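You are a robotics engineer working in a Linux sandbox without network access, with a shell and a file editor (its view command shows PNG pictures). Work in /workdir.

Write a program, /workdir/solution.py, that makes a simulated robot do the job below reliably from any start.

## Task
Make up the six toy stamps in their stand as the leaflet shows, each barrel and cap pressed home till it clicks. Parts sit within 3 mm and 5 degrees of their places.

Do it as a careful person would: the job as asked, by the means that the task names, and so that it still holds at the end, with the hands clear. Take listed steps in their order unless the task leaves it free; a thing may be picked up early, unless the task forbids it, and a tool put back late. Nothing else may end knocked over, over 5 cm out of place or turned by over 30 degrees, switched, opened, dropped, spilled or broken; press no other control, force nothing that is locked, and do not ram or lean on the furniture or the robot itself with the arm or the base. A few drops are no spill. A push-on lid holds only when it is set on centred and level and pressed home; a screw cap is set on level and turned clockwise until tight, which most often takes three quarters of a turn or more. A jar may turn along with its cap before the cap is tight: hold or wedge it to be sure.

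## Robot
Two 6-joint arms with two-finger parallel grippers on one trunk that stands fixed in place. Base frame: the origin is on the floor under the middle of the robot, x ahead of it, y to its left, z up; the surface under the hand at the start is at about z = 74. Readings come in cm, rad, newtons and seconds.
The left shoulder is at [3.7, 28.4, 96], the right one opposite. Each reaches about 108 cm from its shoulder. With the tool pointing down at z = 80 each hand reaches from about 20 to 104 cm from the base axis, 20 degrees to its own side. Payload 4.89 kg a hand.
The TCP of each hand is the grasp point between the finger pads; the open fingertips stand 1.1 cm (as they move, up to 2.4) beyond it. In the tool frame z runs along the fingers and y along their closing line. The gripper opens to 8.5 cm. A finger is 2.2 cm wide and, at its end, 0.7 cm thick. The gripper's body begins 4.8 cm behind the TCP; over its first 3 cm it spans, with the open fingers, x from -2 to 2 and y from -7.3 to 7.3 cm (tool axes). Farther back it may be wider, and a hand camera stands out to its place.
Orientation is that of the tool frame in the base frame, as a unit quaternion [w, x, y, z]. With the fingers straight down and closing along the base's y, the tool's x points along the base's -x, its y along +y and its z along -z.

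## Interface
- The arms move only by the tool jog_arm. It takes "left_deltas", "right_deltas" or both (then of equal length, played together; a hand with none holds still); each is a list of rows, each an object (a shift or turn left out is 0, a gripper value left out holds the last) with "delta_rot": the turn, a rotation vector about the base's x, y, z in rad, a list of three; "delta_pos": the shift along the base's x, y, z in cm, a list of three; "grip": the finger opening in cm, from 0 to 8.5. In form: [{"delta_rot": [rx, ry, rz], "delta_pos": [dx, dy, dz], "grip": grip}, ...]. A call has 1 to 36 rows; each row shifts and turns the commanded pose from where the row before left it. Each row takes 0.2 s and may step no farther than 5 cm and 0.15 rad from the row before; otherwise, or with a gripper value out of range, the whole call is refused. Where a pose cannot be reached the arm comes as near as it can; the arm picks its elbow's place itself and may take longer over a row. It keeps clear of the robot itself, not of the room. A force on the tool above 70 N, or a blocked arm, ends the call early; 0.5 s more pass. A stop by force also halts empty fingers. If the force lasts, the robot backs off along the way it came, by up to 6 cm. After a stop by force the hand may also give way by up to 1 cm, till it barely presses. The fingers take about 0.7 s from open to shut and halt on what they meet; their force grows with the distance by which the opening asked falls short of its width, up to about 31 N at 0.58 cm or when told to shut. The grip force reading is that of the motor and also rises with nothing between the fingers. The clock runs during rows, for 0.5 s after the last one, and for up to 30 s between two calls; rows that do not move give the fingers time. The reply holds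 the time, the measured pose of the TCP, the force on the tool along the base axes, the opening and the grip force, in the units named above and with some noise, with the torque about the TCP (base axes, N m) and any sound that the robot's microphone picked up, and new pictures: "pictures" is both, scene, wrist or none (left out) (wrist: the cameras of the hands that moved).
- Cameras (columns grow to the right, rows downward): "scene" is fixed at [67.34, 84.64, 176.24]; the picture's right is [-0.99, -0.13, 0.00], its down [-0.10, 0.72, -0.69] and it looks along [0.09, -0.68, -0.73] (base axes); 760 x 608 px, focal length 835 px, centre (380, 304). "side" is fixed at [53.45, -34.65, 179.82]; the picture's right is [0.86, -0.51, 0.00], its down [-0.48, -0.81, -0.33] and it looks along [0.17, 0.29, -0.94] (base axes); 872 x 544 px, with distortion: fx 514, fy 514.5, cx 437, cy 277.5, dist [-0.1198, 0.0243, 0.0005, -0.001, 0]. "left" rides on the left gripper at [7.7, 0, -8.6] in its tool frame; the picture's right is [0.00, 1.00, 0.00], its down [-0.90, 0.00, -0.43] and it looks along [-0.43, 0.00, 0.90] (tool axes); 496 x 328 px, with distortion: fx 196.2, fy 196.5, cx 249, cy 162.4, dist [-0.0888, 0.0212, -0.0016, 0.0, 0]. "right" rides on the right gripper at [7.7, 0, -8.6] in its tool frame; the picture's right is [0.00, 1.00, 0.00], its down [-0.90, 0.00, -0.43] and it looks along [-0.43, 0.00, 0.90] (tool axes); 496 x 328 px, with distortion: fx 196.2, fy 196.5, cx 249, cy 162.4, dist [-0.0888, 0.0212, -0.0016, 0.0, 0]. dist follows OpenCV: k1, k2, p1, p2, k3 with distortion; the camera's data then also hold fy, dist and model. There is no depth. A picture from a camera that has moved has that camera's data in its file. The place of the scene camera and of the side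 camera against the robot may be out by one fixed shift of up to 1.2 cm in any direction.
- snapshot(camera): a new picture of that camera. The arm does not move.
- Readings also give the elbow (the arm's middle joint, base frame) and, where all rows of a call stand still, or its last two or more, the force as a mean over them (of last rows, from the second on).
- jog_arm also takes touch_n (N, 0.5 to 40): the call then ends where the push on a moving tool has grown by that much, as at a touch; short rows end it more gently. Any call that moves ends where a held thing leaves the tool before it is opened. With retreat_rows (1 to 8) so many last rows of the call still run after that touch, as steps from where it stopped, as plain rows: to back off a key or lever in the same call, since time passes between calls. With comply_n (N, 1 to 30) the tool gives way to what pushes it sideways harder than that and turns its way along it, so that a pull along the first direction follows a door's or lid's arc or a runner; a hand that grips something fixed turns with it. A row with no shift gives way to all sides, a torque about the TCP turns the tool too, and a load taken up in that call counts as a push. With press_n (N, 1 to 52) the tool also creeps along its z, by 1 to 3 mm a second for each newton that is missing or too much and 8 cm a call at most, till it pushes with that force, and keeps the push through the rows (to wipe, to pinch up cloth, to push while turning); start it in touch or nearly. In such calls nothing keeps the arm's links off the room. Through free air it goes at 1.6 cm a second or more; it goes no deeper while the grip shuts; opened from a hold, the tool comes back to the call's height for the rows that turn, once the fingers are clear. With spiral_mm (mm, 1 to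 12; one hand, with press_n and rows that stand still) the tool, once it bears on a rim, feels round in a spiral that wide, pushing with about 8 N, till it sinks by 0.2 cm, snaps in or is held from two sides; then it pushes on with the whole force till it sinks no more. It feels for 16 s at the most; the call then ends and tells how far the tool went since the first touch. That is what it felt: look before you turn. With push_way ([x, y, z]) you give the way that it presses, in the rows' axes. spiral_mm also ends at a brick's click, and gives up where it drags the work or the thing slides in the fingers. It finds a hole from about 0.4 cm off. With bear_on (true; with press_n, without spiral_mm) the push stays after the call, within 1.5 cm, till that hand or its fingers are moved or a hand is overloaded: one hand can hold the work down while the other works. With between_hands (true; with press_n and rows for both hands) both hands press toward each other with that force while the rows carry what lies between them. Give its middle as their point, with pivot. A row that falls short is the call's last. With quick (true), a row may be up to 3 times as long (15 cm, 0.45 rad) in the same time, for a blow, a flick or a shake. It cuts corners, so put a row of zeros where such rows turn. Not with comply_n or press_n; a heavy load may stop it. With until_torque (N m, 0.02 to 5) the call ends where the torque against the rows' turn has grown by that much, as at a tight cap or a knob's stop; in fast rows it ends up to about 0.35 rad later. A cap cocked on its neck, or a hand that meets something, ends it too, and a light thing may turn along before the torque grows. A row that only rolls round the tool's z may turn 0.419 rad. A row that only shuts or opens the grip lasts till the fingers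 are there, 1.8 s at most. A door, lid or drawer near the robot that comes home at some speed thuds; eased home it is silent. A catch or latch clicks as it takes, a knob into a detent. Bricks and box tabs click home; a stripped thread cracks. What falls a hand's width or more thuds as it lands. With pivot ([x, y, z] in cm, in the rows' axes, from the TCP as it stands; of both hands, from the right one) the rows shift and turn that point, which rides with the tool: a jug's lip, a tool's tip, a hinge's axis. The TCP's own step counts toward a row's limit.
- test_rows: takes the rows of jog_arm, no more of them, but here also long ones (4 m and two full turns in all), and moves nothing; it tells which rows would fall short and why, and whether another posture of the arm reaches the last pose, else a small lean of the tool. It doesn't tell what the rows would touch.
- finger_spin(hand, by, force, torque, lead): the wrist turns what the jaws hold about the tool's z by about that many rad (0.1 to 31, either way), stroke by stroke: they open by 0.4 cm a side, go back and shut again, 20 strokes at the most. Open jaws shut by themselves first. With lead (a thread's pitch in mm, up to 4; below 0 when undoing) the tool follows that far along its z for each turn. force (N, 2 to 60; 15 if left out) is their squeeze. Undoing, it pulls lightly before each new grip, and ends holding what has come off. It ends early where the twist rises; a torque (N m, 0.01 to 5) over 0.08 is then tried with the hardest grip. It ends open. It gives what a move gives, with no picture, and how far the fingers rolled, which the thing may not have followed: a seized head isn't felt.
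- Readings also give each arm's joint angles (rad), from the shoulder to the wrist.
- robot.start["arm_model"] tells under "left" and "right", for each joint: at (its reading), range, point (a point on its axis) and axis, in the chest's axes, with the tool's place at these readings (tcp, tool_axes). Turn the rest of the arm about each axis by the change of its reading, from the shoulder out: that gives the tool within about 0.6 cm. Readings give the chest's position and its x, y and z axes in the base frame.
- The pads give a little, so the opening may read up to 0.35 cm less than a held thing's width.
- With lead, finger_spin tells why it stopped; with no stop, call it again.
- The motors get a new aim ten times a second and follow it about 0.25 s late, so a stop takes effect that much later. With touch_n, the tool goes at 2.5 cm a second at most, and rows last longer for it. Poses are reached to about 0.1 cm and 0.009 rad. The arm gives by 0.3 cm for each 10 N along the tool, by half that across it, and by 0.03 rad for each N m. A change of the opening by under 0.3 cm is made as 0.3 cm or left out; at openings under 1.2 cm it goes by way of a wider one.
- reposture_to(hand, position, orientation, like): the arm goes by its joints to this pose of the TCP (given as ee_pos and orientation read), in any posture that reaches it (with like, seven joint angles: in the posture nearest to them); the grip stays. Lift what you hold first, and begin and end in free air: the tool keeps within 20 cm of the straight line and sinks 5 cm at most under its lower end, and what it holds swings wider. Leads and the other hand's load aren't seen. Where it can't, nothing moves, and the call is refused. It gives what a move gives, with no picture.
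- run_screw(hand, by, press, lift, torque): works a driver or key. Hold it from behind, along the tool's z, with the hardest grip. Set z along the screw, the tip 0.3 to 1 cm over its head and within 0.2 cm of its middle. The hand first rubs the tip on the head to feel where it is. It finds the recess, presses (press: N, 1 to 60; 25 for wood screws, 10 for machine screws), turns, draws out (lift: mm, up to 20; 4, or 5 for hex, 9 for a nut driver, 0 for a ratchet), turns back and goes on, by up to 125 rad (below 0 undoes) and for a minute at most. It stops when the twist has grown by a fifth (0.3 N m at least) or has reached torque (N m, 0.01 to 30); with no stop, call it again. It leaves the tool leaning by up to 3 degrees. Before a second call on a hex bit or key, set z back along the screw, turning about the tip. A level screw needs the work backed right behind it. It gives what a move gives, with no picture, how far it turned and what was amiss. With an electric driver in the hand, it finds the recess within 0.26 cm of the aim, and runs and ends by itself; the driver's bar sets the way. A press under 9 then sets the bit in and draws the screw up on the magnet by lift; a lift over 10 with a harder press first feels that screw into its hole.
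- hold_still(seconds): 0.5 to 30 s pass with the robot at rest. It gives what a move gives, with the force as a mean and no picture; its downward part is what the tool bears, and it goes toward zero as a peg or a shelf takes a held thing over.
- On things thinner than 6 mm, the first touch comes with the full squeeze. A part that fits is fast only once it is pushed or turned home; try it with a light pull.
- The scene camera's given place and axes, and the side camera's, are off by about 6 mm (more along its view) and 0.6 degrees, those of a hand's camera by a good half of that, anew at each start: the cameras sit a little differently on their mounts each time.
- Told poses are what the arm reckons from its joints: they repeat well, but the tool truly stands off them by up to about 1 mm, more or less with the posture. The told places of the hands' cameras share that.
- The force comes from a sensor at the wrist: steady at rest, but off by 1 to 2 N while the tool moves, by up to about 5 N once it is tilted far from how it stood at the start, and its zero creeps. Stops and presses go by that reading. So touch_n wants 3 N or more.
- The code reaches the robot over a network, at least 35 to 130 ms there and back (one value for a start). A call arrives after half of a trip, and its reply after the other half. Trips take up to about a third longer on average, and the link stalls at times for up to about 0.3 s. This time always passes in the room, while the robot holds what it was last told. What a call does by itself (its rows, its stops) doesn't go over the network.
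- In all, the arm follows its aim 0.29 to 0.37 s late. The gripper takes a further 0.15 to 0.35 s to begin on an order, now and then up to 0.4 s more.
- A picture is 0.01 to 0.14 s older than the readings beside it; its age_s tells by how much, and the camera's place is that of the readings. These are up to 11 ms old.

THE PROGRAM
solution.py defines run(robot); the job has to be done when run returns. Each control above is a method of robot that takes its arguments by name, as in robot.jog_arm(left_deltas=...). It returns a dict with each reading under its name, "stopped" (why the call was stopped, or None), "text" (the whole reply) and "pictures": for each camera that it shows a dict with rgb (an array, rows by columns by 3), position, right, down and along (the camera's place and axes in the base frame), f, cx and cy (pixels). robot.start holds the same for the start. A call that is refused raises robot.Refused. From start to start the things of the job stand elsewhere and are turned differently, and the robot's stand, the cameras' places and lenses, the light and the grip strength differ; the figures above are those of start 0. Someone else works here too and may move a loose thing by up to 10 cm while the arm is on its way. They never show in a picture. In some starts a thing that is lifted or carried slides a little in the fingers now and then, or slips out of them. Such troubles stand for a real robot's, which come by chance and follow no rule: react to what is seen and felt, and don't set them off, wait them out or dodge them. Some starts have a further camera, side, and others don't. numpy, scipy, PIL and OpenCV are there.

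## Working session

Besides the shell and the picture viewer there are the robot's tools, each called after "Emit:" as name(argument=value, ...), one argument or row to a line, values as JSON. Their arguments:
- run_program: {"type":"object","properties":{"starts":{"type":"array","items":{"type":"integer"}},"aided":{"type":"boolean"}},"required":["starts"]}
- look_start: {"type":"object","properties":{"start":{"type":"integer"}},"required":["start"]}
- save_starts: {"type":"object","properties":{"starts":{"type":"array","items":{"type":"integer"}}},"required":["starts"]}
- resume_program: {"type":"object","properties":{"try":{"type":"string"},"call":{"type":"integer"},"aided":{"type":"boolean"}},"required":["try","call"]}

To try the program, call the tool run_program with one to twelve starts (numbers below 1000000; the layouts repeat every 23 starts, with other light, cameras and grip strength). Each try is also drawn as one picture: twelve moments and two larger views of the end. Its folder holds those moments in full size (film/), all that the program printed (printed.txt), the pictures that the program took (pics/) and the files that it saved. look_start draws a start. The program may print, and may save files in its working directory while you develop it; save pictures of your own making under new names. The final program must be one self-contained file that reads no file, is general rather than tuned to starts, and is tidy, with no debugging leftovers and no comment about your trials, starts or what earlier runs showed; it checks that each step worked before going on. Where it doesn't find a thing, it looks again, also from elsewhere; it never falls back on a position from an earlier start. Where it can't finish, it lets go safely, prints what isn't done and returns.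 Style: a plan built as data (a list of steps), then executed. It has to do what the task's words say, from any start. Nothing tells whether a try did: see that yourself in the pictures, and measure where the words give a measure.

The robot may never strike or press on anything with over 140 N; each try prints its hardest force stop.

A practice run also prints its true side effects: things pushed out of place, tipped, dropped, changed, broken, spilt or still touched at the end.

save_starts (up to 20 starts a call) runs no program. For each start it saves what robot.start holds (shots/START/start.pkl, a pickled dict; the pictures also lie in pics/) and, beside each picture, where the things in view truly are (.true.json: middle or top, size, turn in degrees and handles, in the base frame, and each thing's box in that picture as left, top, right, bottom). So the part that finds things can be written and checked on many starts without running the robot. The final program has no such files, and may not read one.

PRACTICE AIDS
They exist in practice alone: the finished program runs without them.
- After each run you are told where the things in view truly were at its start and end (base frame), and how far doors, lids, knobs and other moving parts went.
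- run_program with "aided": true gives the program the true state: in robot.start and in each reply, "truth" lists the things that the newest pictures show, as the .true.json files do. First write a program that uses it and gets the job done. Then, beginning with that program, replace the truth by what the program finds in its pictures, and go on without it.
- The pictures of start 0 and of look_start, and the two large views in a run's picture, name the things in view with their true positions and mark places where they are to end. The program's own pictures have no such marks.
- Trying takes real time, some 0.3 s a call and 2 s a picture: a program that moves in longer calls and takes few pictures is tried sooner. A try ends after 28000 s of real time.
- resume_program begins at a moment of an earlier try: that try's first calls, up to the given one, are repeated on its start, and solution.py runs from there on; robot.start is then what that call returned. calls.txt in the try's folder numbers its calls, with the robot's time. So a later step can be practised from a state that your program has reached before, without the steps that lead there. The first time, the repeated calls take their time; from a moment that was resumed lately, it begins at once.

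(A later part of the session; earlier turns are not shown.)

```bash
cd /workdir; cat src/e_world.py src/f_arm.py
```

```text
# ----------------------------------------------------------------------------- what is on the table

CELL = 0.25
CORNER = np.array([40.0, -85.0])
SPOTS = CORNER + CELL * lattice(np.arange(360), np.arange(600))  # the cells of the table's maps
COARSE = SPOTS[::2, ::2]


def cells(points):
    index = np.clip(np.rint((points[..., :2] - CORNER) / CELL).astype(int), 0, np.subtract(SPOTS.shape[:2], 1))
    return index[..., 0], index[..., 1]


def from_above(views, z, name):
    """The named likeness on a level, for each view, with NaN where the view doesn't show it."""
    points = np.dstack([COARSE, np.full(COARSE.shape[:2], z)])
    maps = []
    for view in views:
        pixels = view.project(points)
        maps.append(np.where(view.shows(pixels), view.read(view.likeness(name), pixels), np.nan))
    return np.ma.masked_invalid(maps)


def find_slab(views, half, z, top, ground):
    """The pose of the rectangle that looks like `top` inside and like `ground` outside, and its contrast."""
    contrast = (from_above(views, z, top) - from_above(views, z, ground)).mean(0).filled(0).astype(np.float32)
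    steps = np.arange(-42, 42.1, 2 * CELL)
    found = []
    for yaw in range(-90, 90, 3):
        beyond = outside(turn(Z, yaw), half, lattice(steps, steps))
        inner, outer = (beyond < 0) & (beyond > -4), (beyond > 0.7) & (beyond < 3.5)
        kernel = (inner / inner.sum() - outer / outer.sum()).astype(np.float32)
        scores = cv2.filter2D(contrast, -1, kernel, borderType=cv2.BORDER_CONSTANT)
        found.append((scores.max(), yaw, *COARSE[np.unravel_index(scores.argmax(), scores.shape)]))
    score, yaw, x, y = max(found)
    return shift([x, y, z]) @ turn(Z, yaw), score


def fit_slab(views, edges, pose, spread, reaches):
    """Refine where a slab lies and how it is turned."""
    def moved(x):
        return nudge(pose, [x[0], x[1], 0, 0, 0, x[2]])
    x, share = align(views, edges, lambda x, view: inv(view.pose) @ moved(x), spread, reaches)
    return moved(x), share


def calibrate(views, stand):
    """How a camera truly sits on its hand, and where that hand finds the stand, from views all round it."""
    def solution(x):
        return MOUNT @ nudge(np.eye(4), x[:6]), nudge(stand, [x[6], x[7], 0, 0, 0, x[8]])

    def placing(x, view):
        mount, pose = solution(x)
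        return inv(view.tool @ mount) @ pose
    x, share = align(views, STAND_EDGES, placing, [0.5, 0.5, 0.5, 1, 1, 1, 2, 2, 5], [10, 8, 5, 3, 2, 2])
    return *solution(x), share


def resting(kind, stance, yaw=0.0):
    """A part's pose on the level z = 0: stance 0 is upright, 90 on its side and 180 upside down."""
    pose = turn(Z, yaw) @ turn(Y, stance + 3.4 * (kind == "barrel" and stance == 90))
    return shift(-Z * carry(pose, SHAPES[kind].skin)[:, 2].min()) @ pose


USUAL_STANCE = {"cup": 0, "barrel": 90, "cap": 0}
RESTS = {kind: [(stance, resting(kind, stance, yaw)) for stance in (0, 90, 180)
                for yaw in (range(0, 360, 24) if stance == 90 else [0])] for kind in KINDS}


@dataclass(eq=False)
class Thing:
    """A loose part as last seen; `guesses` holds a score and a pose for each kind that it might be."""
    colour: str
    guesses: dict
    view: View = None
    clarity: float = 0.0

    @property
    def kind(self):
        return max(self.guesses, key=lambda kind: self.guesses[kind][0])

    @property
    def score(self):
        return self.guesses[self.kind][0]

    @property
    def pose(self):
        return self.guesses[self.kind][1]


def recognise(patch, footings, kinds, spread, laid=()):
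    """For each kind, the pose resting on one of the footings that best explains the patch, with its score.

    A part on its side looks much the same from both ends, so it keeps the direction in which it was laid.
    """
    guesses = {}
    for kind in kinds:
        shape, rough, fitted = SHAPES[kind], {}, []
        for (index, footing), (stance, rest) in product(enumerate(footings), RESTS[kind]):
            if stance == 90 and any(angle(axis_of(rest), axis) > 135 for axis in laid):
                continue
            pose = shift(patch.match(shape, footing @ rest)[1]) @ footing @ rest
            score = patch.match(shape, pose)[0]
            if score > rough.get((index, stance), (0,))[0]:
                rough[index, stance] = score, pose
        for (_, stance), (score, pose) in rough.items():
            if score > max(best for best, _ in rough.values()) - 0.2:
                score, pose = patch.fit(shape, pose, spread)
                fitted.append((score - 0.08 * (stance != USUAL_STANCE[kind]), pose))
        if fitted:
            guesses[kind] = max(fitted, key=lambda guess: guess[0])
    return guesses


def paint_spots(view, z):
    """For each colour, the middle of each part's worth of paint on this level that has mat or table round it."""
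    def round_about(values):
        ring = (disc(9.9) - np.pad(disc(6.9), 3)).astype(np.float32)
        sums = [cv2.filter2D(v.astype(np.float32), -1, ring / ring.sum()) for v in (values.filled(0), ~values.mask)]
        return sums[0] / np.maximum(sums[1], 0.1)
    on_ground = round_about(from_above([view], z, "ground")[0]) > 0.2
    spots = {colour: [] for colour in HUES}
    for colour, found in spots.items():
        seen = from_above([view], z, colour)[0]
        paint = binary_fill_holes(cv2.morphologyEx((seen.filled(0) > 0.3).astype(np.uint8), cv2.MORPH_CLOSE, disc(2.4)))
        depth = cv2.GaussianBlur(cv2.distanceTransform(paint.astype(np.uint8), cv2.DIST_L2, 5), (0, 0), 1) * 2 * CELL
        peaks = (depth > 0.7) & (depth >= cv2.dilate(depth, disc(4.2))) & on_ground & (round_about(seen) < 0.35)
        for spot in COARSE[peaks][np.argsort(-depth[peaks])]:
            if all(norm(spot - other[:2]) > 2.5 for other in found):
                found.append(np.r_[spot, z])
    return spots


MARGINS = (0.25, 0.6, 1.25)  # how far sideways the three height maps stand off from things
TRAY_TOP, LEAFLET_SLOPE = TABLE_Z + 10, 1.75


class World:
    """The mat, the stand with what is built in it, the loose parts, and what else is in the way."""

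    def __init__(self):
        self.mat = self.stand = WORKSPACE  # until they have been seen
        self.fixed = np.full(SPOTS.shape[:2], TABLE_Z, np.float32)
        self.occupied = np.zeros(SPOTS.shape[:2], bool)  # where something unseen has been felt
        self.things = []
        self.built = {colour: 0 for colour in HUES}  # how many parts of each stamp are in the stand

    def map_fixed(self, views):
        """Heights of table and mat, of the leaflet that leans behind the mat and of the tray beside it."""
        heights = np.where(outside(self.mat, MAT_HALF, SPOTS) < 0, MAT_Z, TABLE_Z)
        pale = from_above(views, TABLE_Z, "pale").mean(0).filled(0).astype(np.float32)
        pale = cv2.resize(pale, None, fx=2, fy=2) > 0.5
        x, y = np.moveaxis((SPOTS - self.mat[:2, 3]) @ self.mat[:2, :2], -1, 0) / MAT_HALF[:, None, None]

        def filled(zone):
            """The convex outline of the largest pale area in the zone, small things left out."""
            mask = cv2.morphologyEx((pale & zone).astype(np.uint8), cv2.MORPH_CLOSE, disc(10))
            blobs = cv2.findContours(cv2.morphologyEx(mask, cv2.MORPH_OPEN, disc(7)), cv2.RETR_EXTERNAL,
                                     cv2.CHAIN_APPROX_SIMPLE)[0]
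            hulls = [cv2.convexHull(blob) for blob in sorted(blobs, key=cv2.contourArea)[-1:]]
            return cv2.drawContours(np.zeros_like(mask), hulls, -1, 1, -1)
        leaflet = np.maximum.accumulate(filled((x > 1.08) & (x < 2.1) & (np.abs(y) < 1.05)), axis=0)
        heights += LEAFLET_SLOPE * CELL * np.cumsum(leaflet, axis=0) + 0.5 * leaflet
        for side in (-1, 1):
            tray = cv2.dilate(filled((side * y > 1.15) & (x > -1.1) & (x < 2.1)), disc(2))
            heights = np.maximum(heights, tray * TRAY_TOP)
        self.fixed = heights.astype(np.float32)

    def floor(self, point):
        """Height of what a part would rest on there."""
        slabs = ((self.stand, STAND_HALF), (self.mat, MAT_HALF))
        return next((pose[2, 3] for pose, half in slabs if outside(pose, half, point) < 0), TABLE_Z)

    def footings(self, point):
        """The planes on which a part may rest there: level, or tipped off the mat's edge."""
        beyond, planes = outside(self.mat, MAT_HALF, point), [shift([*point[:2], self.floor(point)])]
        if -0.6 < beyond < 2.2:
            outward = unit(outside(self.mat, MAT_HALF, point + 0.01 * np.eye(3)) - beyond)
            planes = [shift([*point[:2], z]) for z, likely in ((MAT_Z, beyond < 1), (TABLE_Z, beyond > 1)) if likely]
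            planes.append(shift([*point[:2], MAT_Z - 0.2]) @ turn(np.cross(Z, outward), 19))
        return planes

    def uneven(self, point):
        """Whether a part there might lie across an edge or a hole."""
        return abs(outside(self.mat, MAT_HALF, point)) < 2.4 or outside(self.stand, STAND_HALF, point) < 2.0

    def seat(self, colour):
        """The pose of a stamp's foot in its hole."""
        return self.stand @ shift(HOLES[colour])

    def stack(self, colour):
        """The shape of what stands in a stamp's hole, if anything does."""
        return STACKS[KINDS[self.built[colour] - 1]] if self.built[colour] else None

    def solids(self, without=()):
        """Shape and pose of the loose parts and the stamps, without the given things and colours of stamps."""
        return ([(SHAPES[thing.kind], thing.pose) for thing in self.things if thing not in without]
                + [(self.stack(colour), self.seat(colour)) for colour in HUES
                   if self.built[colour] and colour not in without])

    def relief(self, without=()):
        """Maps of the top height of everything, one for each margin."""
        heights = self.fixed.copy()
        heights[outside(self.stand, STAND_HALF, SPOTS) < 0] = STAND_Z
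        for shape, pose in self.solids(without):
            points = carry(pose, shape.skin)
            np.maximum.at(heights, cells(points), points[:, 2])
        return np.stack([cv2.dilate(heights, disc(margin / CELL + 0.2)) for margin in MARGINS])

    def sight(self, view, point, without=()):
        """The view with all shut that may hide what is at the point."""
        nearer = [carry(pose, shape.hull) for shape, pose in self.solids(without)]
        nearer = [hull for hull in nearer if view.range_to(hull).min() < view.range_to(point) - 1.5]
        if outside(self.stand, STAND_HALF, point) > 0:
            block = carry(self.stand, box_skin([*-STAND_HALF, MAT_Z - STAND_Z], [*STAND_HALF, 0], 2))
            line = np.linspace(point, place_of(view.pose), 40)
            if (outside(self.stand, STAND_HALF, line[line[:, 2] < STAND_Z + 1.5]) < 0.5).any():
                nearer.append(block)
        return view.behind(nearer)

    def without_stamps(self, view):
        return view.behind([carry(pose, shape.hull * [1.15, 1.15, 1.04]) for shape, pose in self.solids(self.things)])

    def without_stand_paint(self, view):
        """The view with the stamps and the coloured name on the stand's front shut."""
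        if place_of(inv(self.stand) @ view.pose)[0] < -STAND_HALF[0]:
            front = box_skin([-STAND_HALF[0] - 0.1, -8.5, -2.6], [-STAND_HALF[0], 8.5, -0.1], 2)
            view = view.behind([carry(self.stand, front)])
        return self.without_stamps(view)

    def follow_stand(self, views):
        """Take in where the stand is now, be it near its last place or far from it."""
        def refined(start):
            trial = copy(self)
            trial.stand = start
            clear = [trial.without_stamps(view) for view in views]
            return fit_slab(clear, STAND_EDGES, start, [2, 2, 5], (10, 8, 5, 3, 2, 2))
        rough = find_slab(views, STAND_HALF, STAND_Z, "wood", "mat")[0]
        stand, share = max(refined(self.stand), refined(rough), key=lambda fit: fit[1])
        if share > 0.5:
            self.stand = stand
            self.things = [thing for thing in self.things if outside(stand, STAND_HALF, place_of(thing.pose)) > 0]

    def update(self, view, afresh=None):
        """Bring the loose parts up to date with a view; those of the colour `afresh` are all judged anew."""
        open_view, eye = self.without_stand_paint(view), place_of(view.pose)

        def in_range(point):
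            return view.range_to(point) < 45 and angle(point - eye, -Z) < 56
        for thing in [thing for thing in self.things if in_range(place_of(thing.pose))]:
            sight = self.sight(open_view, place_of(thing.pose), [thing])
            pixels = view.project(carry(thing.pose, SHAPES[thing.kind].hull * 0.85))
            if sight.shows(pixels).mean() > 0.8 and view.read(view.likeness(thing.colour), pixels).mean() < 0.1:
                self.things.remove(thing)
        for colour, spots in paint_spots(open_view, MAT_Z + 1.2).items():
            for spot in spots:
                on_stand = spot + (eye - spot) * (STAND_Z - MAT_Z) / (eye[2] - spot[2])
                point = on_stand if outside(self.stand, STAND_HALF, on_stand) < 0 else spot
                behind_mat = (point - place_of(self.mat)) @ self.mat[:3, 0] - MAT_HALF[0]
                in_the_open = self.fixed[cells(point)] < self.floor(point) + 3 and behind_mat < 8
                if in_range(point) and in_the_open and self.built[colour] < len(KINDS):
                    neighbours = [other for other in spots if other is not spot]
                    self.note(view, open_view, colour, point, neighbours, colour == afresh)
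        view.maps.clear()

    def note(self, view, open_view, colour, point, neighbours, afresh):
        """Take in the paint seen at a point, unless a thing there is known from a better view."""
        ray = unit(point - place_of(view.pose))
        known = [thing for thing in self.things
                 if thing.colour == colour and norm(np.cross(place_of(thing.pose) - point, ray)) < 1.8]
        patch = Patch(self.sight(open_view, point, known), colour, point, neighbours)
        clarity = patch.whole ** 6 / view.range_to(point)
        for thing in [] if afresh and patch.whole > 0.6 and view.range_to(point) < 24 else known:
            still_there = patch.whole < 0.8 or patch.match(SHAPES[thing.kind], thing.pose)[0] > 0.6
            if still_there and clarity < thing.clarity * (0.5 if afresh else 1.25):
                return
        spread = [0.5, 0.5, 0.1, 4, 4, 15] if self.uneven(point) else [0.5, 0.5, LOCKED, LOCKED, LOCKED, 15]
        laid = [axis_of(thing.pose) for thing in known if thing.view is None and thing.kind != "barrel"]
        guesses = recognise(patch, self.footings(point), KINDS[self.built[colour]:], spread, laid)
        new = Thing(colour, guesses, view, clarity)
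        if guesses and new.score > 0.33:
            clash = [thing for thing in self.things if norm((place_of(thing.pose) - place_of(new.pose))[:2]) < 2.2]
            if all(thing.colour == colour or thing.score < new.score for thing in clash):
                self.things = [thing for thing in self.things if thing not in known + clash] + [new]


# ----------------------------------------------------------------------------- the arms

Held = namedtuple("Held", "kind colour pose grip")  # the pose is the part's in the tool's frame

MAX_REACH, MAX_ROLL, MAX_TILT = 81.3, 166, 58
HOVER = 4.5  # how far a hand waits above the place where it is to work
DOWN, NO_LOAD = turn(Y, 180), np.zeros((0, 3))
JOINT_BALL = np.concatenate([[-Z], circle(7) * 0.6 - 0.8 * Z, circle(12) * 0.95 - 0.3 * Z]) * 6.3


def hand_points(opening):
    """Points that cover the hand in the tool's frame, and the height that each should keep above things."""
    boxes = [(box, 0.75, 0.1) if i % 4 < 2 else (box, 1.5, 0.4) for i, box in enumerate(finger_boxes(opening))]
    clouds = [(box_skin(*box, spacing), berth) for box, spacing, berth in boxes + [(b, 2, 0.6) for b in BODY_BOXES]]
    return np.concatenate([c for c, _ in clouds]), np.concatenate([np.full(len(c), berth) for c, berth in clouds])


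class Arm:
    """One arm: where it can go, how it gets there, and what its hand sees, feels and holds."""

    def __init__(self, robot, name, world):
        self.robot, self.name, self.world = robot, name, world
        self.side = 1 if name == "left" else -1
        self.shoulder = np.array([6, 42 * self.side, 96.0])
        self.rest = shift([52, 42 * self.side, 100]) @ DOWN
        self.mount, self.grey = MOUNT, None
        self.held, self.clicks = None, 0
        self.take_in(robot.start)

    def take_in(self, reply):
        w, *xyz = reply[self.name + "_orientation"]
        self.tool = frame(*Rotation.from_quat([*xyz, w]).as_matrix().T, np.array(reply[self.name + "_ee_pos"]))
        self.opening, self.reply = reply[self.name + "_gripper_width"], reply
        sounds = [line for line in reply.get("text", "").splitlines() if line.startswith("heard")]
        self.clicks += any("snap" in line or "click" in line for line in sounds)

    @property
    def load(self):
        return carry(self.held.pose, SHAPES[self.held.kind].hull) if self.held else NO_LOAD

    def above(self, pose):
        return self.tool[2, 3] - pose[2, 3]

    # ---- kinematics

    def wrist(self, places, axes):
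        """The wrist's joints from the hand to the forearm's end, and the direction of its middle link."""
        centre = places - 24.2 * axes
        away = centre - self.shoulder
        bearing = np.radians(heading(away)) + self.side * np.arcsin(13.4 / np.maximum(norm(away[..., :2]), 14))
        hinge = np.stack([-np.sin(bearing), np.cos(bearing), 0 * bearing], axis=-1)
        link = unit(np.cross(axes, hinge))
        joints = [centre] + [centre - 10 * link + self.side * offset * hinge for offset in (0, 6.7, 13.4)]
        return np.stack(joints, axis=-2), link

    def reach(self, tools):
        return norm(self.wrist(place_of(tools), axis_of(tools))[0][..., -1, :] - self.shoulder)

    def roll(self, tools):
        link = self.wrist(place_of(tools), axis_of(tools))[1]
        return np.degrees(np.arctan2(dot(link, tools[..., :3, 1]), -dot(link, tools[..., :3, 0])))

    def between(self, start, goal, shares):
        """Poses on the way from start to goal, the last joint turning straight from one angle to the other."""
        def mixed(of):
            return np.multiply.outer(1 - shares, of(start)) + np.multiply.outer(shares, of(goal))
        places, axes, rolls = mixed(place_of), unit(mixed(axis_of)), mixed(self.roll)
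        link = self.wrist(places, axes)[1]
        return frame(-link, np.cross(link, axes), axes, places) @ turn(Z, rolls)

    def headroom(self, tools, opening, relief, load):
        """For each height map and pose, how far the hand, its wrist and its load could sink."""
        points, berth = hand_points(opening)
        joints = self.wrist(place_of(tools), axis_of(tools))[0]
        hand = carry(tools, points) - Z * berth[:, None]
        wrist = (joints[:, :, None] + JOINT_BALL).reshape(len(tools), -1, 3)
        cloud = np.concatenate([hand, wrist, carry(tools, load)], axis=1)
        rows, columns = cells(cloud)
        return (cloud[..., 2] - relief[:, rows, columns]).min(-1)

    def cost(self, tools, opening, relief, wanted=True, lift=HOVER, load=NO_LOAD):
        """How awkward each pose is for this arm; infinite where it is out of reach or meets something."""
        reach = np.maximum(self.reach(tools), self.reach(shift(Z * lift) @ tools))
        roll, tilt = np.abs(self.roll(tools)), angle(axis_of(tools), -Z)
        across = -self.side * tools[..., 1, 3] + np.maximum(24.2 * self.side * tools[..., 1, 2], 0)
        able = wanted & (reach < MAX_REACH - 0.6) & (roll < MAX_ROLL) & (tilt < MAX_TILT) & (across < 24)
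        costs = np.full(able.shape, np.inf)
        if able.any():
            free = self.headroom(tools[able], opening, relief, load) > 0
            costs[able] = np.array([np.inf, 3.0, 0.8, 0.0])[free.sum(0)]
        return (costs + ramp(reach, MAX_REACH - 4, MAX_REACH) + ramp(roll, 120, MAX_ROLL) + (roll / 200) ** 2
                + 2 * ramp(tilt, 45, MAX_TILT) + ramp(across, 0, 24))

    def effort(self, tools):
        """A small cost for the way from here to each pose."""
        return np.abs(self.roll(tools) - self.roll(self.tool)) / 400 + distance(tools, self.tool) / 80

    # ---- motion

    def play(self, rows, **options):
        """Run rows in one call; gives the reason for an early end, and checks that the load is still held."""
        try:
            self.take_in(self.robot.jog_arm(**{self.name + "_deltas": rows}, **options))
        except self.robot.Refused as refusal:
            raise Trouble(f"a move was refused: {refusal}") from refusal
        if self.held and self.opening < self.held.grip.width - 0.55:
            held, self.held = self.held, None
            raise Trouble(f"the {held.colour} {held.kind} is no longer between the fingers")
        return self.reply["stopped"]

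    def follow(self, path, opening=None, opening_from=0):
        """Go through the poses of a path; the opening, if given, is set from the given pose on."""
        poses = np.concatenate([[self.tool], path])
        steps = zip(np.diff(place_of(poses), axis=0), rotation_between(poses[:-1], poses[1:]))
        rows = [{"delta_pos": move.tolist(), "delta_rot": spin.tolist()} for move, spin in steps]
        if opening is not None and abs(opening - self.opening) > 0.15:
            rows[opening_from]["grip"] = opening
        for first in range(0, len(rows), 36):
            if stopped := self.play(rows[first:first + 36]):
                raise Trouble(f"the {self.name} arm was stopped: {stopped}")

    def leg(self, start, goal, pace=4.4):
        """A path that starts and ends gently, no step longer than the pace or than a row may turn."""
        fine = self.between(start, goal, np.linspace(0, 1, 21))
        steps = max(distance(goal, start) / pace, 20 * norm(rotation_between(fine[:-1], fine[1:])).max() / 0.135)
        time = np.linspace(0, 1, int(1.5 * steps) + 2)[1:]
        return self.between(start, goal, time * time * (3 - 2 * time))

    def move(self, goal, pace=1.5):
        """Go straight to a pose near by."""
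        self.follow(self.leg(self.tool, goal, pace))

    def raised(self, tool, height):
        """The pose lifted to a height, if it is lower, and drawn in as far as the arm needs."""
        tool = shift(Z * max(height - tool[2, 3], 0)) @ tool
        while self.reach(tool) > MAX_REACH:
            tool = shift(0.2 * unit((self.shoulder - place_of(tool)) * [1, 1, 0])) @ tool
        return tool

    def travel(self, goal, opening=None):
        """Go up, across at a height that clears everything, and down to the goal."""
        sweep, relief = self.between(self.tool, goal, np.linspace(0, 1, 50)), self.world.relief()[-1:]
        room = np.minimum(*(self.headroom(sweep, width, relief, self.load)[0]
                            for width in (self.opening, self.opening if opening is None else opening)))
        height = (sweep[:, 2, 3] - room).max() + 1.2
        up, over = self.raised(self.tool, height), self.raised(goal, height)
        rise = self.leg(self.tool, up, 2.5)
        self.follow(np.concatenate([rise, self.leg(up, over), self.leg(over, goal, 2.5)]), opening, len(rise))
        if distance(goal, self.tool) > 0.2:
            self.move(goal)
        if opening is not None and abs(opening - self.opening) > 0.3:
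            self.set_fingers(opening)

    def lift(self, height=HOVER):
        self.move(self.raised(self.tool, self.tool[2, 3] + height))

    def feel(self, goal, force, beyond=0.0, step=0.12):
        """Sink to the goal and so far beyond it, unless the push grows by the force first; tells whether it did."""
        x, y, z = place_of(goal) - place_of(self.tool) - Z * beyond
        count = min(int(abs(z) / step) + 1, 34)
        rows = [{"delta_pos": [x, y, z / count]}] + [{"delta_pos": [0, 0, z / count]}] * (count - 1)
        return bool(self.play(rows + [{}, {}], touch_n=force))

    def set_fingers(self, opening):
        self.play([{"grip": opening}, {}])

    def park(self):
        if distance(self.tool, self.rest) > 1:
            self.travel(self.rest)

    def look(self):
        self.play([{}], pictures="wrist")
        view = View(self.reply["pictures"][self.name], self.tool, self.opening, self.mount, self.world.mat, self.grey)
        self.grey = view.grey
        return view
```

```bash
cd /workdir; cat src/g_plan.py
```

```text
# ----------------------------------------------------------------------------- choosing holds and viewpoints

Grip = namedtuple("Grip", "width opening holds penalties")  # holds are poses of the tool in the part's frame
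Move = namedtuple("Move", "cost arm grip hold stop")  # stop is a pose on the mat, or None to go straight home

SPINS = turn(Z, np.arange(0, 360, 12))
SLACK, SQUEEZE = 1.0, 0.8  # how far the fingers open beyond a part's width, and are asked to shut within it
DETOUR = 3.5  # the cost of setting a part down on the way to take it anew


def wall_grip(kind, width, wall, lowest):
    """Holds across a part at every lean to its axis, the pads covering as much of its wall as they can.

    The pads keep off the table however the part rests, and above the given height when it is upright.
    """
    shape, leans, holds = SHAPES[kind], np.arange(-174, 181, 6), []
    ends = lattice(np.arange(-1.5, 1.5, 0.05), [0], np.arange(-2.2, 2.2, 0.05)).reshape(-1, 3)
    line = np.linspace(*wall, 20)[:, None] * Z
    for lean in leans:
        tool = turn(Y, 180 - lean)
        x, _, z = (ends[:, None] + PAD_HALF * np.outer([-1, 1], tool[:3, 0])).T
        too_deep = ((z < lowest) & (abs(lean) <= 60) | (z > shape.half - 0.3) & (abs(lean) >= 120)
                    | (x * np.sign(lean) > shape.radius - 0.4) & (30 <= abs(lean) <= 150))
        across, _, along = ((line - ends[:, None]) @ tool[:3, :3]).T
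        cover = np.sqrt(np.maximum(np.minimum(PAD_HALF - np.abs(across), -along), 0)).sum(0)
        holds.append(shift(ends[np.argmax(cover * ~too_deep.any(0))]) @ tool @ shift(-Z * tip_reach(width)))
    aslant = (np.clip(leans, -60, 60) / np.where(leans > 0, 25, 35)) ** 2
    return Grip(width, width + SLACK, np.array(holds), aslant * (kind != "barrel"))


def shallow(grip, depth):
    """The same holds with the fingers less deep, for a tight corner."""
    return grip._replace(holds=grip.holds @ shift(-Z * depth), penalties=grip.penalties + 4)


def askew(grip, degrees):
    """Holds at an angle to a lying part, which the shutting fingers turn into line."""
    return shallow(grip._replace(opening=5.9, holds=turn(X, degrees) @ grip.holds, penalties=grip.penalties + 3), 0.3)


WALLS = {"cup": wall_grip("cup", 3.3, (-0.82, 0.82), -0.05),
         "barrel": wall_grip("barrel", 3.25, (-1.1, 1.43), -0.95),
         "cap": wall_grip("cap", 3.0, (-0.69, 0.63), -0.42)}
ENDS = Grip(4.5, 4.5 + SLACK, np.array([frame(-side * Y, -side * Z, X, X * (1 - tip_reach(4.5))) for side in (-1, 1)]),
            np.full(2, 3.0))
GRIPS = {kind: [grip, shallow(grip, 0.4)] for kind, grip in WALLS.items()}
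GRIPS["barrel"] += [ENDS, shallow(ENDS, 0.5), askew(WALLS["barrel"], -30), askew(WALLS["barrel"], 30)]
FINGERTIPS = Grip(0, 0, np.array([turn(Y, 180 - lean) @ shift([-PAD_HALF * np.sign(lean), 0, -tip_reach(0)])
                                  for lean in range(-24, 25, 6)]), np.abs(np.arange(-24, 25, 6)) / 12)


def cheapest(costs, lack):
    """The index of the least cost; if all are infinite, the trouble names what is lacking."""
    if not np.isfinite(np.min(costs, initial=np.inf)):
        raise NoRoom(f"there is no {lack}")
    return np.unravel_index(np.argmin(costs), np.shape(costs))


def free_spots(world, count=4):
    """Places on the mat with room round them, some way apart."""
    bare = (np.abs(world.relief()[0] - MAT_Z) < 0.05) & ~world.occupied
    room = cv2.distanceTransform(bare.astype(np.uint8), cv2.DIST_L2, 5) * CELL
    merit = np.where(room > 2.8, np.minimum(room, 6) - 0.06 * norm(SPOTS - WORKSPACE[:2, 3] + [6, 0]), -np.inf)
    spots = []
    while len(spots) < count and np.isfinite(merit.max()):
        spots.append(np.r_[SPOTS[np.unravel_index(merit.argmax(), merit.shape)], MAT_Z])
        merit[norm(SPOTS - spots[-1][:2]) < 9] = -np.inf
    return spots


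def grip_costs(arm, grip, pose, relief, wanted=True):
    """For each hold and spin, how awkward it is to have the hand round a part at this pose."""
    tools = pose @ SPINS @ grip.holds[:, None]
    slant = np.abs(90 - angle(tools[..., :3, 1], Z))
    return arm.cost(tools, grip.opening, relief, wanted & (slant < 20)) + (slant / 10) ** 2


def best_move(arm, grip, costs, stop=None):
    costs = costs + grip.penalties[:, None]
    hold, spin = np.unravel_index(costs.argmin(), costs.shape)
    return Move(costs.min(), arm, grip, SPINS[spin] @ grip.holds[hold], stop)


def plan_move(world, arms, thing, aside=False):
    """The best way to take a part: to bring it home at once, or to set it down first where it can be taken better."""
    kind, walls, relief = thing.kind, WALLS[thing.kind], world.relief([thing])
    home, home_relief = world.seat(thing.colour) @ shift(Z * HOME[kind]), world.relief([thing, thing.colour])
    home_costs = [grip_costs(arm, walls, home, home_relief) for arm in arms]

    def straight(pose, turns):
        """The best move home for a part that may arrive there in so many turns about its axis."""
        legible = kind != "cap" or angle(axis_of(pose), Z) < 35
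        arrivals = [np.tile(costs.reshape(len(costs), turns, -1).min(1), turns) for costs in home_costs]
        return min((best_move(arm, walls, arrival + grip_costs(arm, walls, pose, relief, legible & (arrival < np.inf)))
                    for arm, arrival in zip(arms, arrivals)), key=lambda move: move.cost)
    moves = [] if aside else [straight(thing.pose, symmetry(kind, thing.colour))]
    if aside or moves[0].cost > DETOUR + 1:
        takes = [(arm, grip, grip_costs(arm, grip, thing.pose, relief)) for arm in arms for grip in GRIPS[kind]]
        takes = sorted(takes, key=lambda take: best_move(*take).cost)[:4]
        stances = (USUAL_STANCE[kind], 90) if angle(axis_of(thing.pose), Z) > 135 else (USUAL_STANCE[kind],)
        rests = [rest for stance, rest in RESTS[kind] if stance in stances]
        for stop in (shift(spot) @ rest for spot in free_spots(world) for rest in rests):
            onward = DETOUR + min(straight(stop, len(SPINS)).cost, 20)
            for arm, grip, take in takes:
                put = grip_costs(arm, grip, stop, relief, np.isfinite(take).any(1)[:, None]).min(1)[:, None]
                moves.append(best_move(arm, grip, take + put + onward, stop))
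    return moves[cheapest([move.cost for move in moves], f"room to take the {thing.colour} {kind}")[0]]


def will_be_walled_in(world, arms, thing):
    """Whether a part gets much harder to take once the parts that come before it stand in the stand."""
    def awkwardness(earlier):
        bare = copy(world)
        bare.things, bare.built = [], {colour: sum(part[1] == colour for part in earlier) for colour in HUES}
        relief = bare.relief()
        return min(best_move(arm, grip, grip_costs(arm, grip, thing.pose, relief)).cost
                   for arm in arms for grip in GRIPS[thing.kind])
    return awkwardness(PARTS[:PARTS.index((thing.kind, thing.colour))]) > awkwardness([]) + 2


def plan_on_stamp(world, arms, colour, grip, poses):
    """The best arm and hold for work on a stamp, in which the hand goes through all the poses."""
    relief, holds = world.relief([colour]), SPINS @ grip.holds[:, None]
    costs = [np.max([arm.cost(pose @ holds, grip.opening, relief) for pose in poses], axis=0)
             + grip.penalties[:, None] + arm.effort(poses[0] @ holds) for arm in arms]
    arm, hold, spin = cheapest(costs, f"room for a hand over the {colour} stamp")
    return arms[arm], holds[hold, spin]


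def view_cost(eyes, point, relief):
    """How poor a view of the point each place gives, by its slant and by what stands in between."""
    towards = unit(eyes - point)
    line = point + towards[..., None, :] * np.arange(3.5, 10)[:, None]
    hidden = (line[..., 2] < relief[-1][cells(line)]).any(-1)
    return ((angle(towards, Z) - 22) / 18) ** 2 + 2 * hidden


def vantage(world, arms, point, earlier):
    """An arm and a pose from which its camera has a close look at the point, other than the earlier ones."""
    relief, costs, poses = world.relief(), [], []
    for arm in arms:
        leans = turn(unit(np.cross(point - arm.shoulder, Z)), np.arange(0, 37, 12))
        tools = shift(point) @ leans[:, None] @ SPINS @ DOWN @ shift([-1.24, 0, -9.3])
        eyes = place_of(tools @ arm.mount)
        repeat = sum(2 * ramp(angle(eyes - point, eye - point), 35, 15) for eye in earlier)
        costs.append(arm.cost(tools, WIDE_OPEN, relief, lift=0) + arm.effort(tools)
                     + view_cost(eyes, point, relief) + repeat)
        poses.append(tools)
    arm, lean, spin = cheapest(costs, f"place from which to look at {point.round()}")
    return arms[arm], poses[arm][lean, spin]


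def seat_vantage(world, arm, goal, point):
    """A pose near the goal, turned like it, from which the camera sees the point past the hand and its load."""
    offsets = lattice(np.arange(-6, 6.1, 1.5), np.arange(-6, 6.1, 1.5), [3.5, 6, 8.5]).reshape(-1, 3)
    tools, relief = shift(offsets) @ goal, world.relief()
    cameras = tools @ arm.mount
    seen = carry(inv(cameras), point[None])
    own = carry(inv(arm.mount), np.concatenate([arm.load, hand_points(arm.opening)[0]]))
    free = angle(seen, own[own[:, 2] > 3]).min(1) - np.degrees(1.8 / norm(seen[:, 0]))
    costs = (arm.cost(tools, arm.opening, relief, lift=0, load=arm.load) + norm(offsets) / 8
             + 0.5 * view_cost(place_of(cameras), point, relief)
             + 4 * ramp(free, 1.5, -10) + 4 * ramp(angle(seen[:, 0], Z), 24, 36))
    return tools[cheapest(costs, "place from which to see the seat")]
```

```bash
cd /workdir; cat src/h_job.py
```

```text
# ----------------------------------------------------------------------------- the work

ENTRY = {"cup": 0.7, "barrel": 1.12, "cap": 0.82}  # how far above home each part meets the rim of its seat
SEATED = {"cup": 0.42, "barrel": 0.62, "cap": 0.42}  # within this of home it is inside that rim
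AIMS = ([(0, 0)],  # after each look at a seat: offsets along the pads, where a load may slide, and across them
        [(0, 0), *product((0.22, -0.22, 0.44, -0.44), [0])],
        [(0, 0), *product((0.14, -0.14, 0.42, -0.42), (0.2, -0.2))])
TOUCH, CAP_PUSH, PRESSES = 4, 11, (24, 36)  # newtons
UPRIGHT = 2  # how far a picture may be turned
TRIES = 7


class Job:
    """The steps of the plan, each of which checks its own outcome."""

    def __init__(self, robot):
        self.world = World()
        self.arms = [Arm(robot, name, self.world) for name in ("left", "right")]
        self.pressed = set()  # the parts that are known to be pressed home
        self.surveys = 0
        self.troubled = False  # whether the present step has gone wrong before
        self.looks = []  # the present step's close looks: at which point, and from where

    def use(self, arm):
        """Clear the table for one arm."""
        for other in self.arms:
            if other is not arm:
                other.park()

    # ---- looking

    def survey(self):
        """For each arm, views of its half of the table, from other places each time."""
        x, y, yaw = ((0, 0, 0), (4, -5, -60), (-3, -2, 45))[self.surveys % 3]
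        self.surveys += 1
        views = {}
        for arm in self.arms:
            self.use(arm)
            views[arm] = []
            for ahead, aside in ((66, 40), (66, 21), (66, 2), (83, 2), (83, 21), (83, 40)):
                tool = shift([ahead + x, arm.side * (aside + y), 95]) @ turn(Z, arm.side * yaw) @ DOWN
                arm.travel(arm.raised(tool, 0))
                views[arm].append(arm.look())
        return views

    def circle_stand(self, arm, stand):
        """Views of the stand from four sides."""
        self.use(arm)
        views = []
        for yaw, pitch, away in ((-75, 0, 21), (0, 0, 21), (75, 0, 21), (0, 25, 24)):
            camera = shift(place_of(stand)) @ turn(Z, yaw) @ turn(Y, -pitch) @ DOWN
            arm.travel(arm.raised(camera @ shift(-place_of(MOUNT) - away * axis_of(MOUNT)), 0))
            views.append(arm.look())
        return views

    def get_bearings(self):
        """Find mat and stand, calibrate both hand cameras on the stand, and map the table."""
        world, surveys = self.world, self.survey()
        views = sum(surveys.values(), [])
        mat, mat_contrast = find_slab(views, MAT_HALF, MAT_Z, "mat", "wood")
        stand, stand_contrast = find_slab(views, STAND_HALF, STAND_Z, "wood", "mat")
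        if min(mat_contrast, stand_contrast) < 0.8:
            raise Trouble("the mat and the stand were not both seen")
        world.mat, found = mat, []
        for arm in reversed(self.arms):
            round_stand = [surveys[arm][2]] + self.circle_stand(arm, stand)
            arm.mount, stand, share = calibrate(round_stand, stand)
            if share < 0.5:
                raise Trouble(f"the {arm.name} camera saw too little of the stand's edges")
            found.append(place_of(stand))
            views += round_stand[1:]
            for view in surveys[arm] + round_stand:
                view.pose = view.tool @ arm.mount
        world.stand = shift(np.mean(found, 0) - place_of(stand)) @ stand
        world.mat = fit_slab(views, MAT_EDGES, mat, [1, 1, 2], (8, 4, 2))[0]
        world.map_fixed(views)
        for view in views:
            world.update(view)

    def check_stand(self):
        """The stand is loose: see where it is now, and what lies on it and round it."""
        world = self.world
        views = self.circle_stand(min(self.arms, key=lambda arm: distance(arm.tool, world.stand)), world.stand)
        world.follow_stand(views)
        for view in views:
            world.update(view)

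    def look_at(self, point):
        """A close look, from another side than this step's earlier looks at that place."""
        arm, tool = vantage(self.world, self.arms, point, [eye for at, eye in self.looks if norm(at - point) < 3])
        self.use(arm)
        arm.travel(tool)
        self.looks.append((point, place_of(tool @ arm.mount)))
        return arm.look()

    def find(self, kind, colour):
        """The part as a close look shows it now; the likeliest things of its colour are looked at first."""
        world, tried = self.world, []

        def untried():
            return [thing for thing in world.things if thing.colour == colour
                    and all(norm(place_of(thing.pose) - point) > 2.5 for point in tried)]
        while untried():
            likeliest = max(untried(), key=lambda thing: 2 * thing.guesses.get(kind, [0])[0] - thing.score)
            tried.append(place_of(likeliest.pose))
            try:
                view = self.look_at(tried[-1])
            except NoRoom:
                continue
            world.update(view, colour)
            for thing in world.things:
                if (thing.view is view and (thing.kind, thing.colour) == (kind, colour) and thing.score > 0.42
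                        and norm(place_of(thing.pose) - tried[-1]) < 2.5):
                    return self.measure(thing)
        for view in sum(self.survey().values(), []):
            world.update(view, colour)
        raise Trouble(f"the {colour} {kind} was not found")

    def measure(self, thing):
        """Settle the tilt of a part that may lie across an edge with a second look, and read a cap's picture."""
        kind, colour, pose, views = thing.kind, thing.colour, thing.pose, [thing.view]
        if self.world.uneven(place_of(pose)):
            views.append(self.look_at(place_of(pose)))
            clear = [self.world.sight(view, place_of(pose), [thing]) for view in views]
            pose, share = fit_shape(clear, SHAPES[kind], colour, pose, [0.5, 0.5, 0.4, 8, 8, 8], (7, 4, 2, 2))
            if share < 0.4:
                raise Trouble(f"two looks at the {colour} {kind} did not agree")
        if kind == "cap" and angle(axis_of(pose), Z) < 35:
            pose = read_label(views[-1], colour, pose)
        thing.guesses = {kind: (thing.score, pose)}
        return thing

    def examine_load(self, arm, view):
        """Measure how the part lies between the fingers; in doubt take it anew, and after that go by feel."""
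        kind, colour, expected, _ = arm.held
        if below := self.world.stack(colour):
            view = view.behind([carry(self.world.seat(colour), below.hull * [1.1, 1.1, 1.03])])
        pose, share = fit_load(view, kind, colour, view.tool @ expected)
        if share > 0.25:
            arm.held = arm.held._replace(pose=inv(view.tool) @ pose)
        elif not self.troubled:
            raise Trouble(f"the {colour} {kind} is not seen between the fingers as it was taken")

    def find_seat(self, arm, view):
        """The load's seat as this view shows it: by what stands in the hole, or else by the stand's edges."""
        world, (kind, colour, _, _) = self.world, arm.held
        view, seat = view.behind([carry(view.tool, arm.load)]), world.seat(colour)
        if below := world.stack(colour):
            view = world.sight(view, place_of(seat) + Z * HOME[kind], [colour])
            seat, share = fit_shape([view], below, colour, seat, [0.2, 0.2, 0.02, LOCKED, LOCKED, LOCKED])
        else:
            view = view.behind([carry(pose, shape.hull * 1.1) for shape, pose in world.solids(world.things)])
            stand, share = fit_slab([view], STAND_EDGES, world.stand, [0.2, 0.2, 0.2], (5, 3, 2))
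            seat = stand @ shift(HOLES[colour])
        if share < 0.3:
            raise Trouble(f"the seat of the {colour} {kind} was not seen where it should be")
        return seat

    def inspect(self, kind, colour):
        """Look how far a stamp is built, twice if it falls short; gives this part's pose on it, or None."""
        world, kinds, counts = self.world, KINDS[:KINDS.index(kind) + 1], []
        while len(counts) < 2 and max(counts, default=-1) < world.built[colour]:
            if counts:
                self.check_stand()
            seat = world.seat(colour)
            point = place_of(seat) + Z * (1 + HOME[kind] / 2)
            whole_view = self.look_at(point)
            view = world.sight(whole_view, point, [colour])
            patch, spread = Patch(view, colour, point), [0.2, 0.2, 0.05, LOCKED, LOCKED, LOCKED]
            fits = [patch.fit(STACKS[top], seat, spread, (5, 3, 2, 2)) for top in kinds]
            scores = [score * (distance(pose, seat) < 0.45) for score, pose in fits]
            counts.append(int(np.argmax([0.6 if kind == "cup" else 0.4] + scores)))
        world.built[colour] = max(counts)
        self.pressed -= {(missing, colour) for missing in KINDS[max(counts):]}
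        if max(counts) < len(kinds):
            world.update(whole_view, colour)
            return None
        pose = fits[-1][1] @ shift(Z * HOME[kind])
        return read_label(view, colour, pose) if kind == "cap" else pose

    # ---- handling

    def clasp(self, arm, held, tool):
        """Sink from above to the tool's pose, and shut the fingers on the part."""
        kind, colour, _, grip = held
        if arm.feel(tool, TOUCH + 1, step=0.4):
            raise Trouble(f"the fingers met something on the way down to the {colour} {kind}")
        arm.set_fingers(grip.width - SQUEEZE)
        reading = arm.opening
        if not grip.width - 0.35 < reading < grip.opening - 0.65:
            arm.set_fingers(max(grip.opening, reading + 0.5))
            raise Trouble(f"the fingers shut to {reading:.1f} cm, which is not the width of the {colour} {kind}")
        arm.held = held

    def take(self, thing, move):
        """Pick a part up, after a last look has shown that it is still there and the way is still free."""
        world, arm, tool = self.world, move.arm, thing.pose @ move.hold
        self.use(arm)
        arm.travel(shift(Z * HOVER) @ tool, move.grip.opening)
        view = arm.look()
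        clear = world.sight(view, place_of(thing.pose), [thing])
        pose, share = fit_shape([clear], SHAPES[thing.kind], thing.colour, thing.pose, [0.2, 0.2, 0.1, 1, 1, 4])
        moved = share < 0.25 or distance(pose, thing.pose) > 0.45
        world.update(view if moved else view.behind([carry(thing.pose, SHAPES[thing.kind].hull * 1.3)]))
        if moved or np.isinf(arm.cost(tool[None], move.grip.opening, world.relief([thing]))[0]):
            raise Trouble(f"the {thing.colour} {thing.kind}, or something beside it, has moved")
        self.clasp(arm, Held(thing.kind, thing.colour, inv(move.hold), move.grip), tool)
        world.things = [other for other in world.things if other is not thing]
        arm.lift()

    def goal_for(self, arm, targets, without=(), penalties=0):
        """The best pose of the tool that brings its load to one of the targets."""
        kind, colour, pose, grip = arm.held
        tools = targets @ inv(pose)
        costs = arm.cost(tools, grip.opening, self.world.relief(without)) + arm.effort(tools) + penalties
        return tools[cheapest(costs, f"room to set the {colour} {kind} down as it is held")]

    def let_go(self, arm):
        opening, arm.held = arm.held.grip.opening, None
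        arm.set_fingers(opening)
        arm.lift()

    def set_down(self, arm, stops, penalties=0):
        """Put the load down on the mat, in the best of the given poses."""
        kind, colour, pose, grip = arm.held
        slant = np.abs(90 - angle((stops[:, None] @ SPINS @ inv(pose))[..., :3, 1], Z))
        goal = self.goal_for(arm, stops[:, None] @ SPINS, penalties=penalties + (slant / 10) ** 2)
        arm.travel(shift(Z * HOVER) @ goal)
        if arm.feel(shift(Z * 1.5) @ goal, TOUCH + 1, step=0.4):
            self.world.occupied |= norm(SPOTS - place_of(goal @ pose)[:2]) < 3
            raise Trouble(f"something is in the way where the {colour} {kind} was to be set down")
        arm.feel(goal, TOUCH, beyond=1.3)
        self.world.things.append(Thing(colour, {kind: (1.0, arm.tool @ pose)}))
        self.let_go(arm)

    def set_aside(self, kind, colour):
        """Move a part to a free place on the mat."""
        thing = self.find(kind, colour)
        move = plan_move(self.world, self.arms, thing, aside=True)
        self.take(thing, move)
        self.set_down(move.arm, move.stop[None])

    def lower_in(self, arm, goal):
        """Sink onto the seat from just above it; tells whether the load is felt to be in, and backs off if not."""
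        kind, clicks = arm.held.kind, arm.clicks
        arm.move(shift(Z * (ENTRY[kind] + 0.5)) @ goal, pace=0.8)
        arm.feel(goal, TOUCH, beyond=0.8)
        if 0.25 < arm.above(goal) < 0.85 * ENTRY[kind]:
            arm.feel(shift(-Z * arm.above(goal)) @ arm.tool, TOUCH + 2, beyond=0.8)
        if abs(arm.above(goal)) < SEATED[kind] or arm.clicks > clicks:
            return True
        arm.lift(max(ENTRY[kind] - arm.above(goal), 0) + 0.6)
        return False

    def insert(self, arm):
        """Line the load up with its seat by sight and lower it in; after a miss, look again and try round the aim."""
        kind, colour = arm.held[:2]
        ways = shift(Z * HOME[kind]) @ SPINS[::len(SPINS) // symmetry(kind, colour)]
        seat = self.world.seat(colour)
        for aims in AIMS:
            goal = self.goal_for(arm, seat @ ways, [colour])
            mouth = place_of(seat) + Z * (HOME[kind] + ENTRY[kind] - SHAPES[kind].half)
            arm.travel(seat_vantage(self.world, arm, goal, mouth))
            view = arm.look()
            self.examine_load(arm, view)
            seat = self.find_seat(arm, view)
            goal = self.goal_for(arm, seat @ ways, [colour])
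            arm.travel(shift(Z * (ENTRY[kind] + 1.7)) @ goal)
            along = unit(np.cross(goal[:3, 1], Z))
            if any(self.lower_in(arm, shift(x * along + y * np.cross(Z, along)) @ goal) for x, y in aims):
                return
            arm.lift(1.5)
        raise Trouble(f"the {colour} {kind} did not go into its seat")

    def fetch(self, kind, colour):
        """Take a part in a hold in which it can go home, making room or regripping as needed; gives the arm."""
        for _ in range(5):
            thing = self.find(kind, colour)
            try:
                move = plan_move(self.world, self.arms, thing)
            except NoRoom:
                near = [other for other in self.world.things if 0 < distance(other.pose, thing.pose) < 7]
                if not near:
                    raise
                neighbour = min(near, key=lambda other: distance(other.pose, thing.pose))
                self.set_aside(neighbour.kind, neighbour.colour)
                continue
            self.take(thing, move)
            if move.stop is None:
                return move.arm
            self.set_down(move.arm, move.stop[None])
        raise Trouble(f"no hold was found in which the {colour} {kind} can go home")

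    def bring(self, kind, colour):
        """Leave a part in its seat; a cap is pushed on before the fingers open, so that it stays upright."""
        arm = self.fetch(kind, colour)
        clicks = arm.clicks
        self.insert(arm)
        if kind == "cap" and arm.clicks == clicks:
            arm.feel(arm.tool, CAP_PUSH, beyond=1.6)
        if kind != "cup" and arm.clicks > clicks:
            self.pressed.add((kind, colour))
        self.world.built[colour] += 1
        self.let_go(arm)

    def press(self, kind, colour, pose):
        """Press a seated part home with the shut fingertips, till it clicks or is felt to be down."""
        top = shift([*pose[:2, 3], self.world.seat(colour)[2, 3] + STACKS[kind].half])
        arm, hold = plan_on_stamp(self.world, self.arms, colour, FINGERTIPS, [top])
        home, clicks = top @ hold, arm.clicks
        self.use(arm)
        arm.travel(shift(Z * 1.2) @ home, FINGERTIPS.opening)
        for force in PRESSES:
            felt = arm.feel(home, force, beyond=0.6 + 0.07 * force)
            gap = arm.above(home)
            arm.lift(1.2 - gap)
            if arm.clicks > clicks:
                break
        else:
            if not felt or not -0.5 < gap < 0.05:
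                raise Trouble(f"the {colour} {kind} did not click and stands {gap:.2f} cm off its height")
        self.pressed.add((kind, colour))

    def crookedness(self, colour, pose):
        return wrap(heading(pose[:3, 0]) - heading(self.world.stand[:3, 0]), 360 / symmetry("cap", colour))

    def true_up(self, colour, pose):
        """Turn a finished stamp in its hole so that its picture is upright."""
        grip, upright = WALLS["cap"], pose @ turn(Z, -self.crookedness(colour, pose))
        arm, hold = plan_on_stamp(self.world, self.arms, colour, grip, [pose, upright])
        self.use(arm)
        arm.travel(shift(Z * HOVER) @ pose @ hold, grip.opening)
        self.clasp(arm, Held("cap", colour, inv(hold), grip), pose @ hold)
        try:
            arm.move(upright @ hold)
        finally:
            arm.held = None
            arm.set_fingers(grip.opening)
        arm.lift()

    def recover(self):
        """After trouble, get the hands clear and lay down whatever they still hold."""
        for arm in self.arms:
            if arm.tool[2, 3] < arm.rest[2, 3] - 10:
                arm.lift()
            if arm.held:
                rests = RESTS[arm.held.kind]
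                spots = free_spots(self.world)
                stops = np.reshape([shift(spot) @ rest for spot in spots for _, rest in rests], (-1, 4, 4))
                odd = np.tile([stance != USUAL_STANCE[arm.held.kind] for stance, _ in rests], len(spots))
                self.set_down(arm, stops, 5.0 * odd[:, None])

    # ---- the steps

    def keep_in_reach(self, kind, colour):
        """Move a part away from the stand if the stamps would wall it in before its turn comes."""
        if any(will_be_walled_in(self.world, self.arms, thing) for thing in self.world.things
               if (thing.kind, thing.colour) == (kind, colour)):
            self.set_aside(kind, colour)

    def fit(self, kind, colour):
        """Build a stamp up to this part: seated, pressed home and, if it is the cap, upright."""
        world, level = self.world, KINDS.index(kind)
        if self.troubled:
            self.check_stand()
        pose = self.inspect(kind, colour) if self.troubled or world.built[colour] > level else None
        if pose is None:
            if world.built[colour] < level:
                self.fit(KINDS[level - 1], colour)
            self.bring(kind, colour)
            pose = self.inspect(kind, colour)
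        if pose is not None and kind != "cup" and (kind, colour) not in self.pressed:
            self.press(kind, colour, pose)
            pose = self.inspect(kind, colour) if kind == "cap" else pose
        for turns in range(3):
            if pose is None:
                raise Trouble(f"the {colour} {kind} is not seen on its seat")
            if kind != "cap" or abs(self.crookedness(colour, pose)) < UPRIGHT + turns:
                return
            self.true_up(colour, pose)
            pose = self.inspect(kind, colour)
        raise Trouble(f"the picture on the {colour} cap stays crooked")

    def carry_out(self, step):
        """Try a step till it has worked, or too often; tells whether it did."""
        self.troubled, self.looks = False, []
        for _ in range(TRIES if step.needed else 3):
            try:
                if self.troubled:
                    self.recover()
                step.action(self, *step.part)
                return True
            except Trouble as trouble:
                print(f"{step.name}: {trouble}")
                self.troubled = True
        with suppress(Trouble):
            self.recover()
        return False

    def withdraw(self):
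        """Leave both hands empty and clear of the table."""
        for arm in self.arms:
            with suppress(Trouble):
                if arm.held:
                    arm.feel(arm.tool, TOUCH, beyond=arm.tool[2, 3] - TABLE_Z, step=0.4)
                    self.let_go(arm)
            with suppress(Trouble):
                arm.park()


Step = namedtuple("Step", "name action part needed")

PLAN = [
    Step("find the stand and the parts", Job.get_bearings, (), True),
    *(Step(f"keep the {colour} {kind} in reach", Job.keep_in_reach, (kind, colour), False) for kind, colour in PARTS),
    *(Step(f"fit the {colour} {kind}", Job.fit, (kind, colour), True) for kind, colour in PARTS),
    *(Step(f"check the {colour} stamp", Job.fit, ("cap", colour), True) for colour in BACK_ROW + FRONT_ROW),
]


def run(robot):
    job = Job(robot)
    for done, step in enumerate(PLAN):
        if not job.carry_out(step) and step.needed:
            print("Not done:", "; ".join(left.name for left in PLAN[done:] if left.needed))
            break
    else:
        print("All six stamps are made up.")
    job.withdraw()
```

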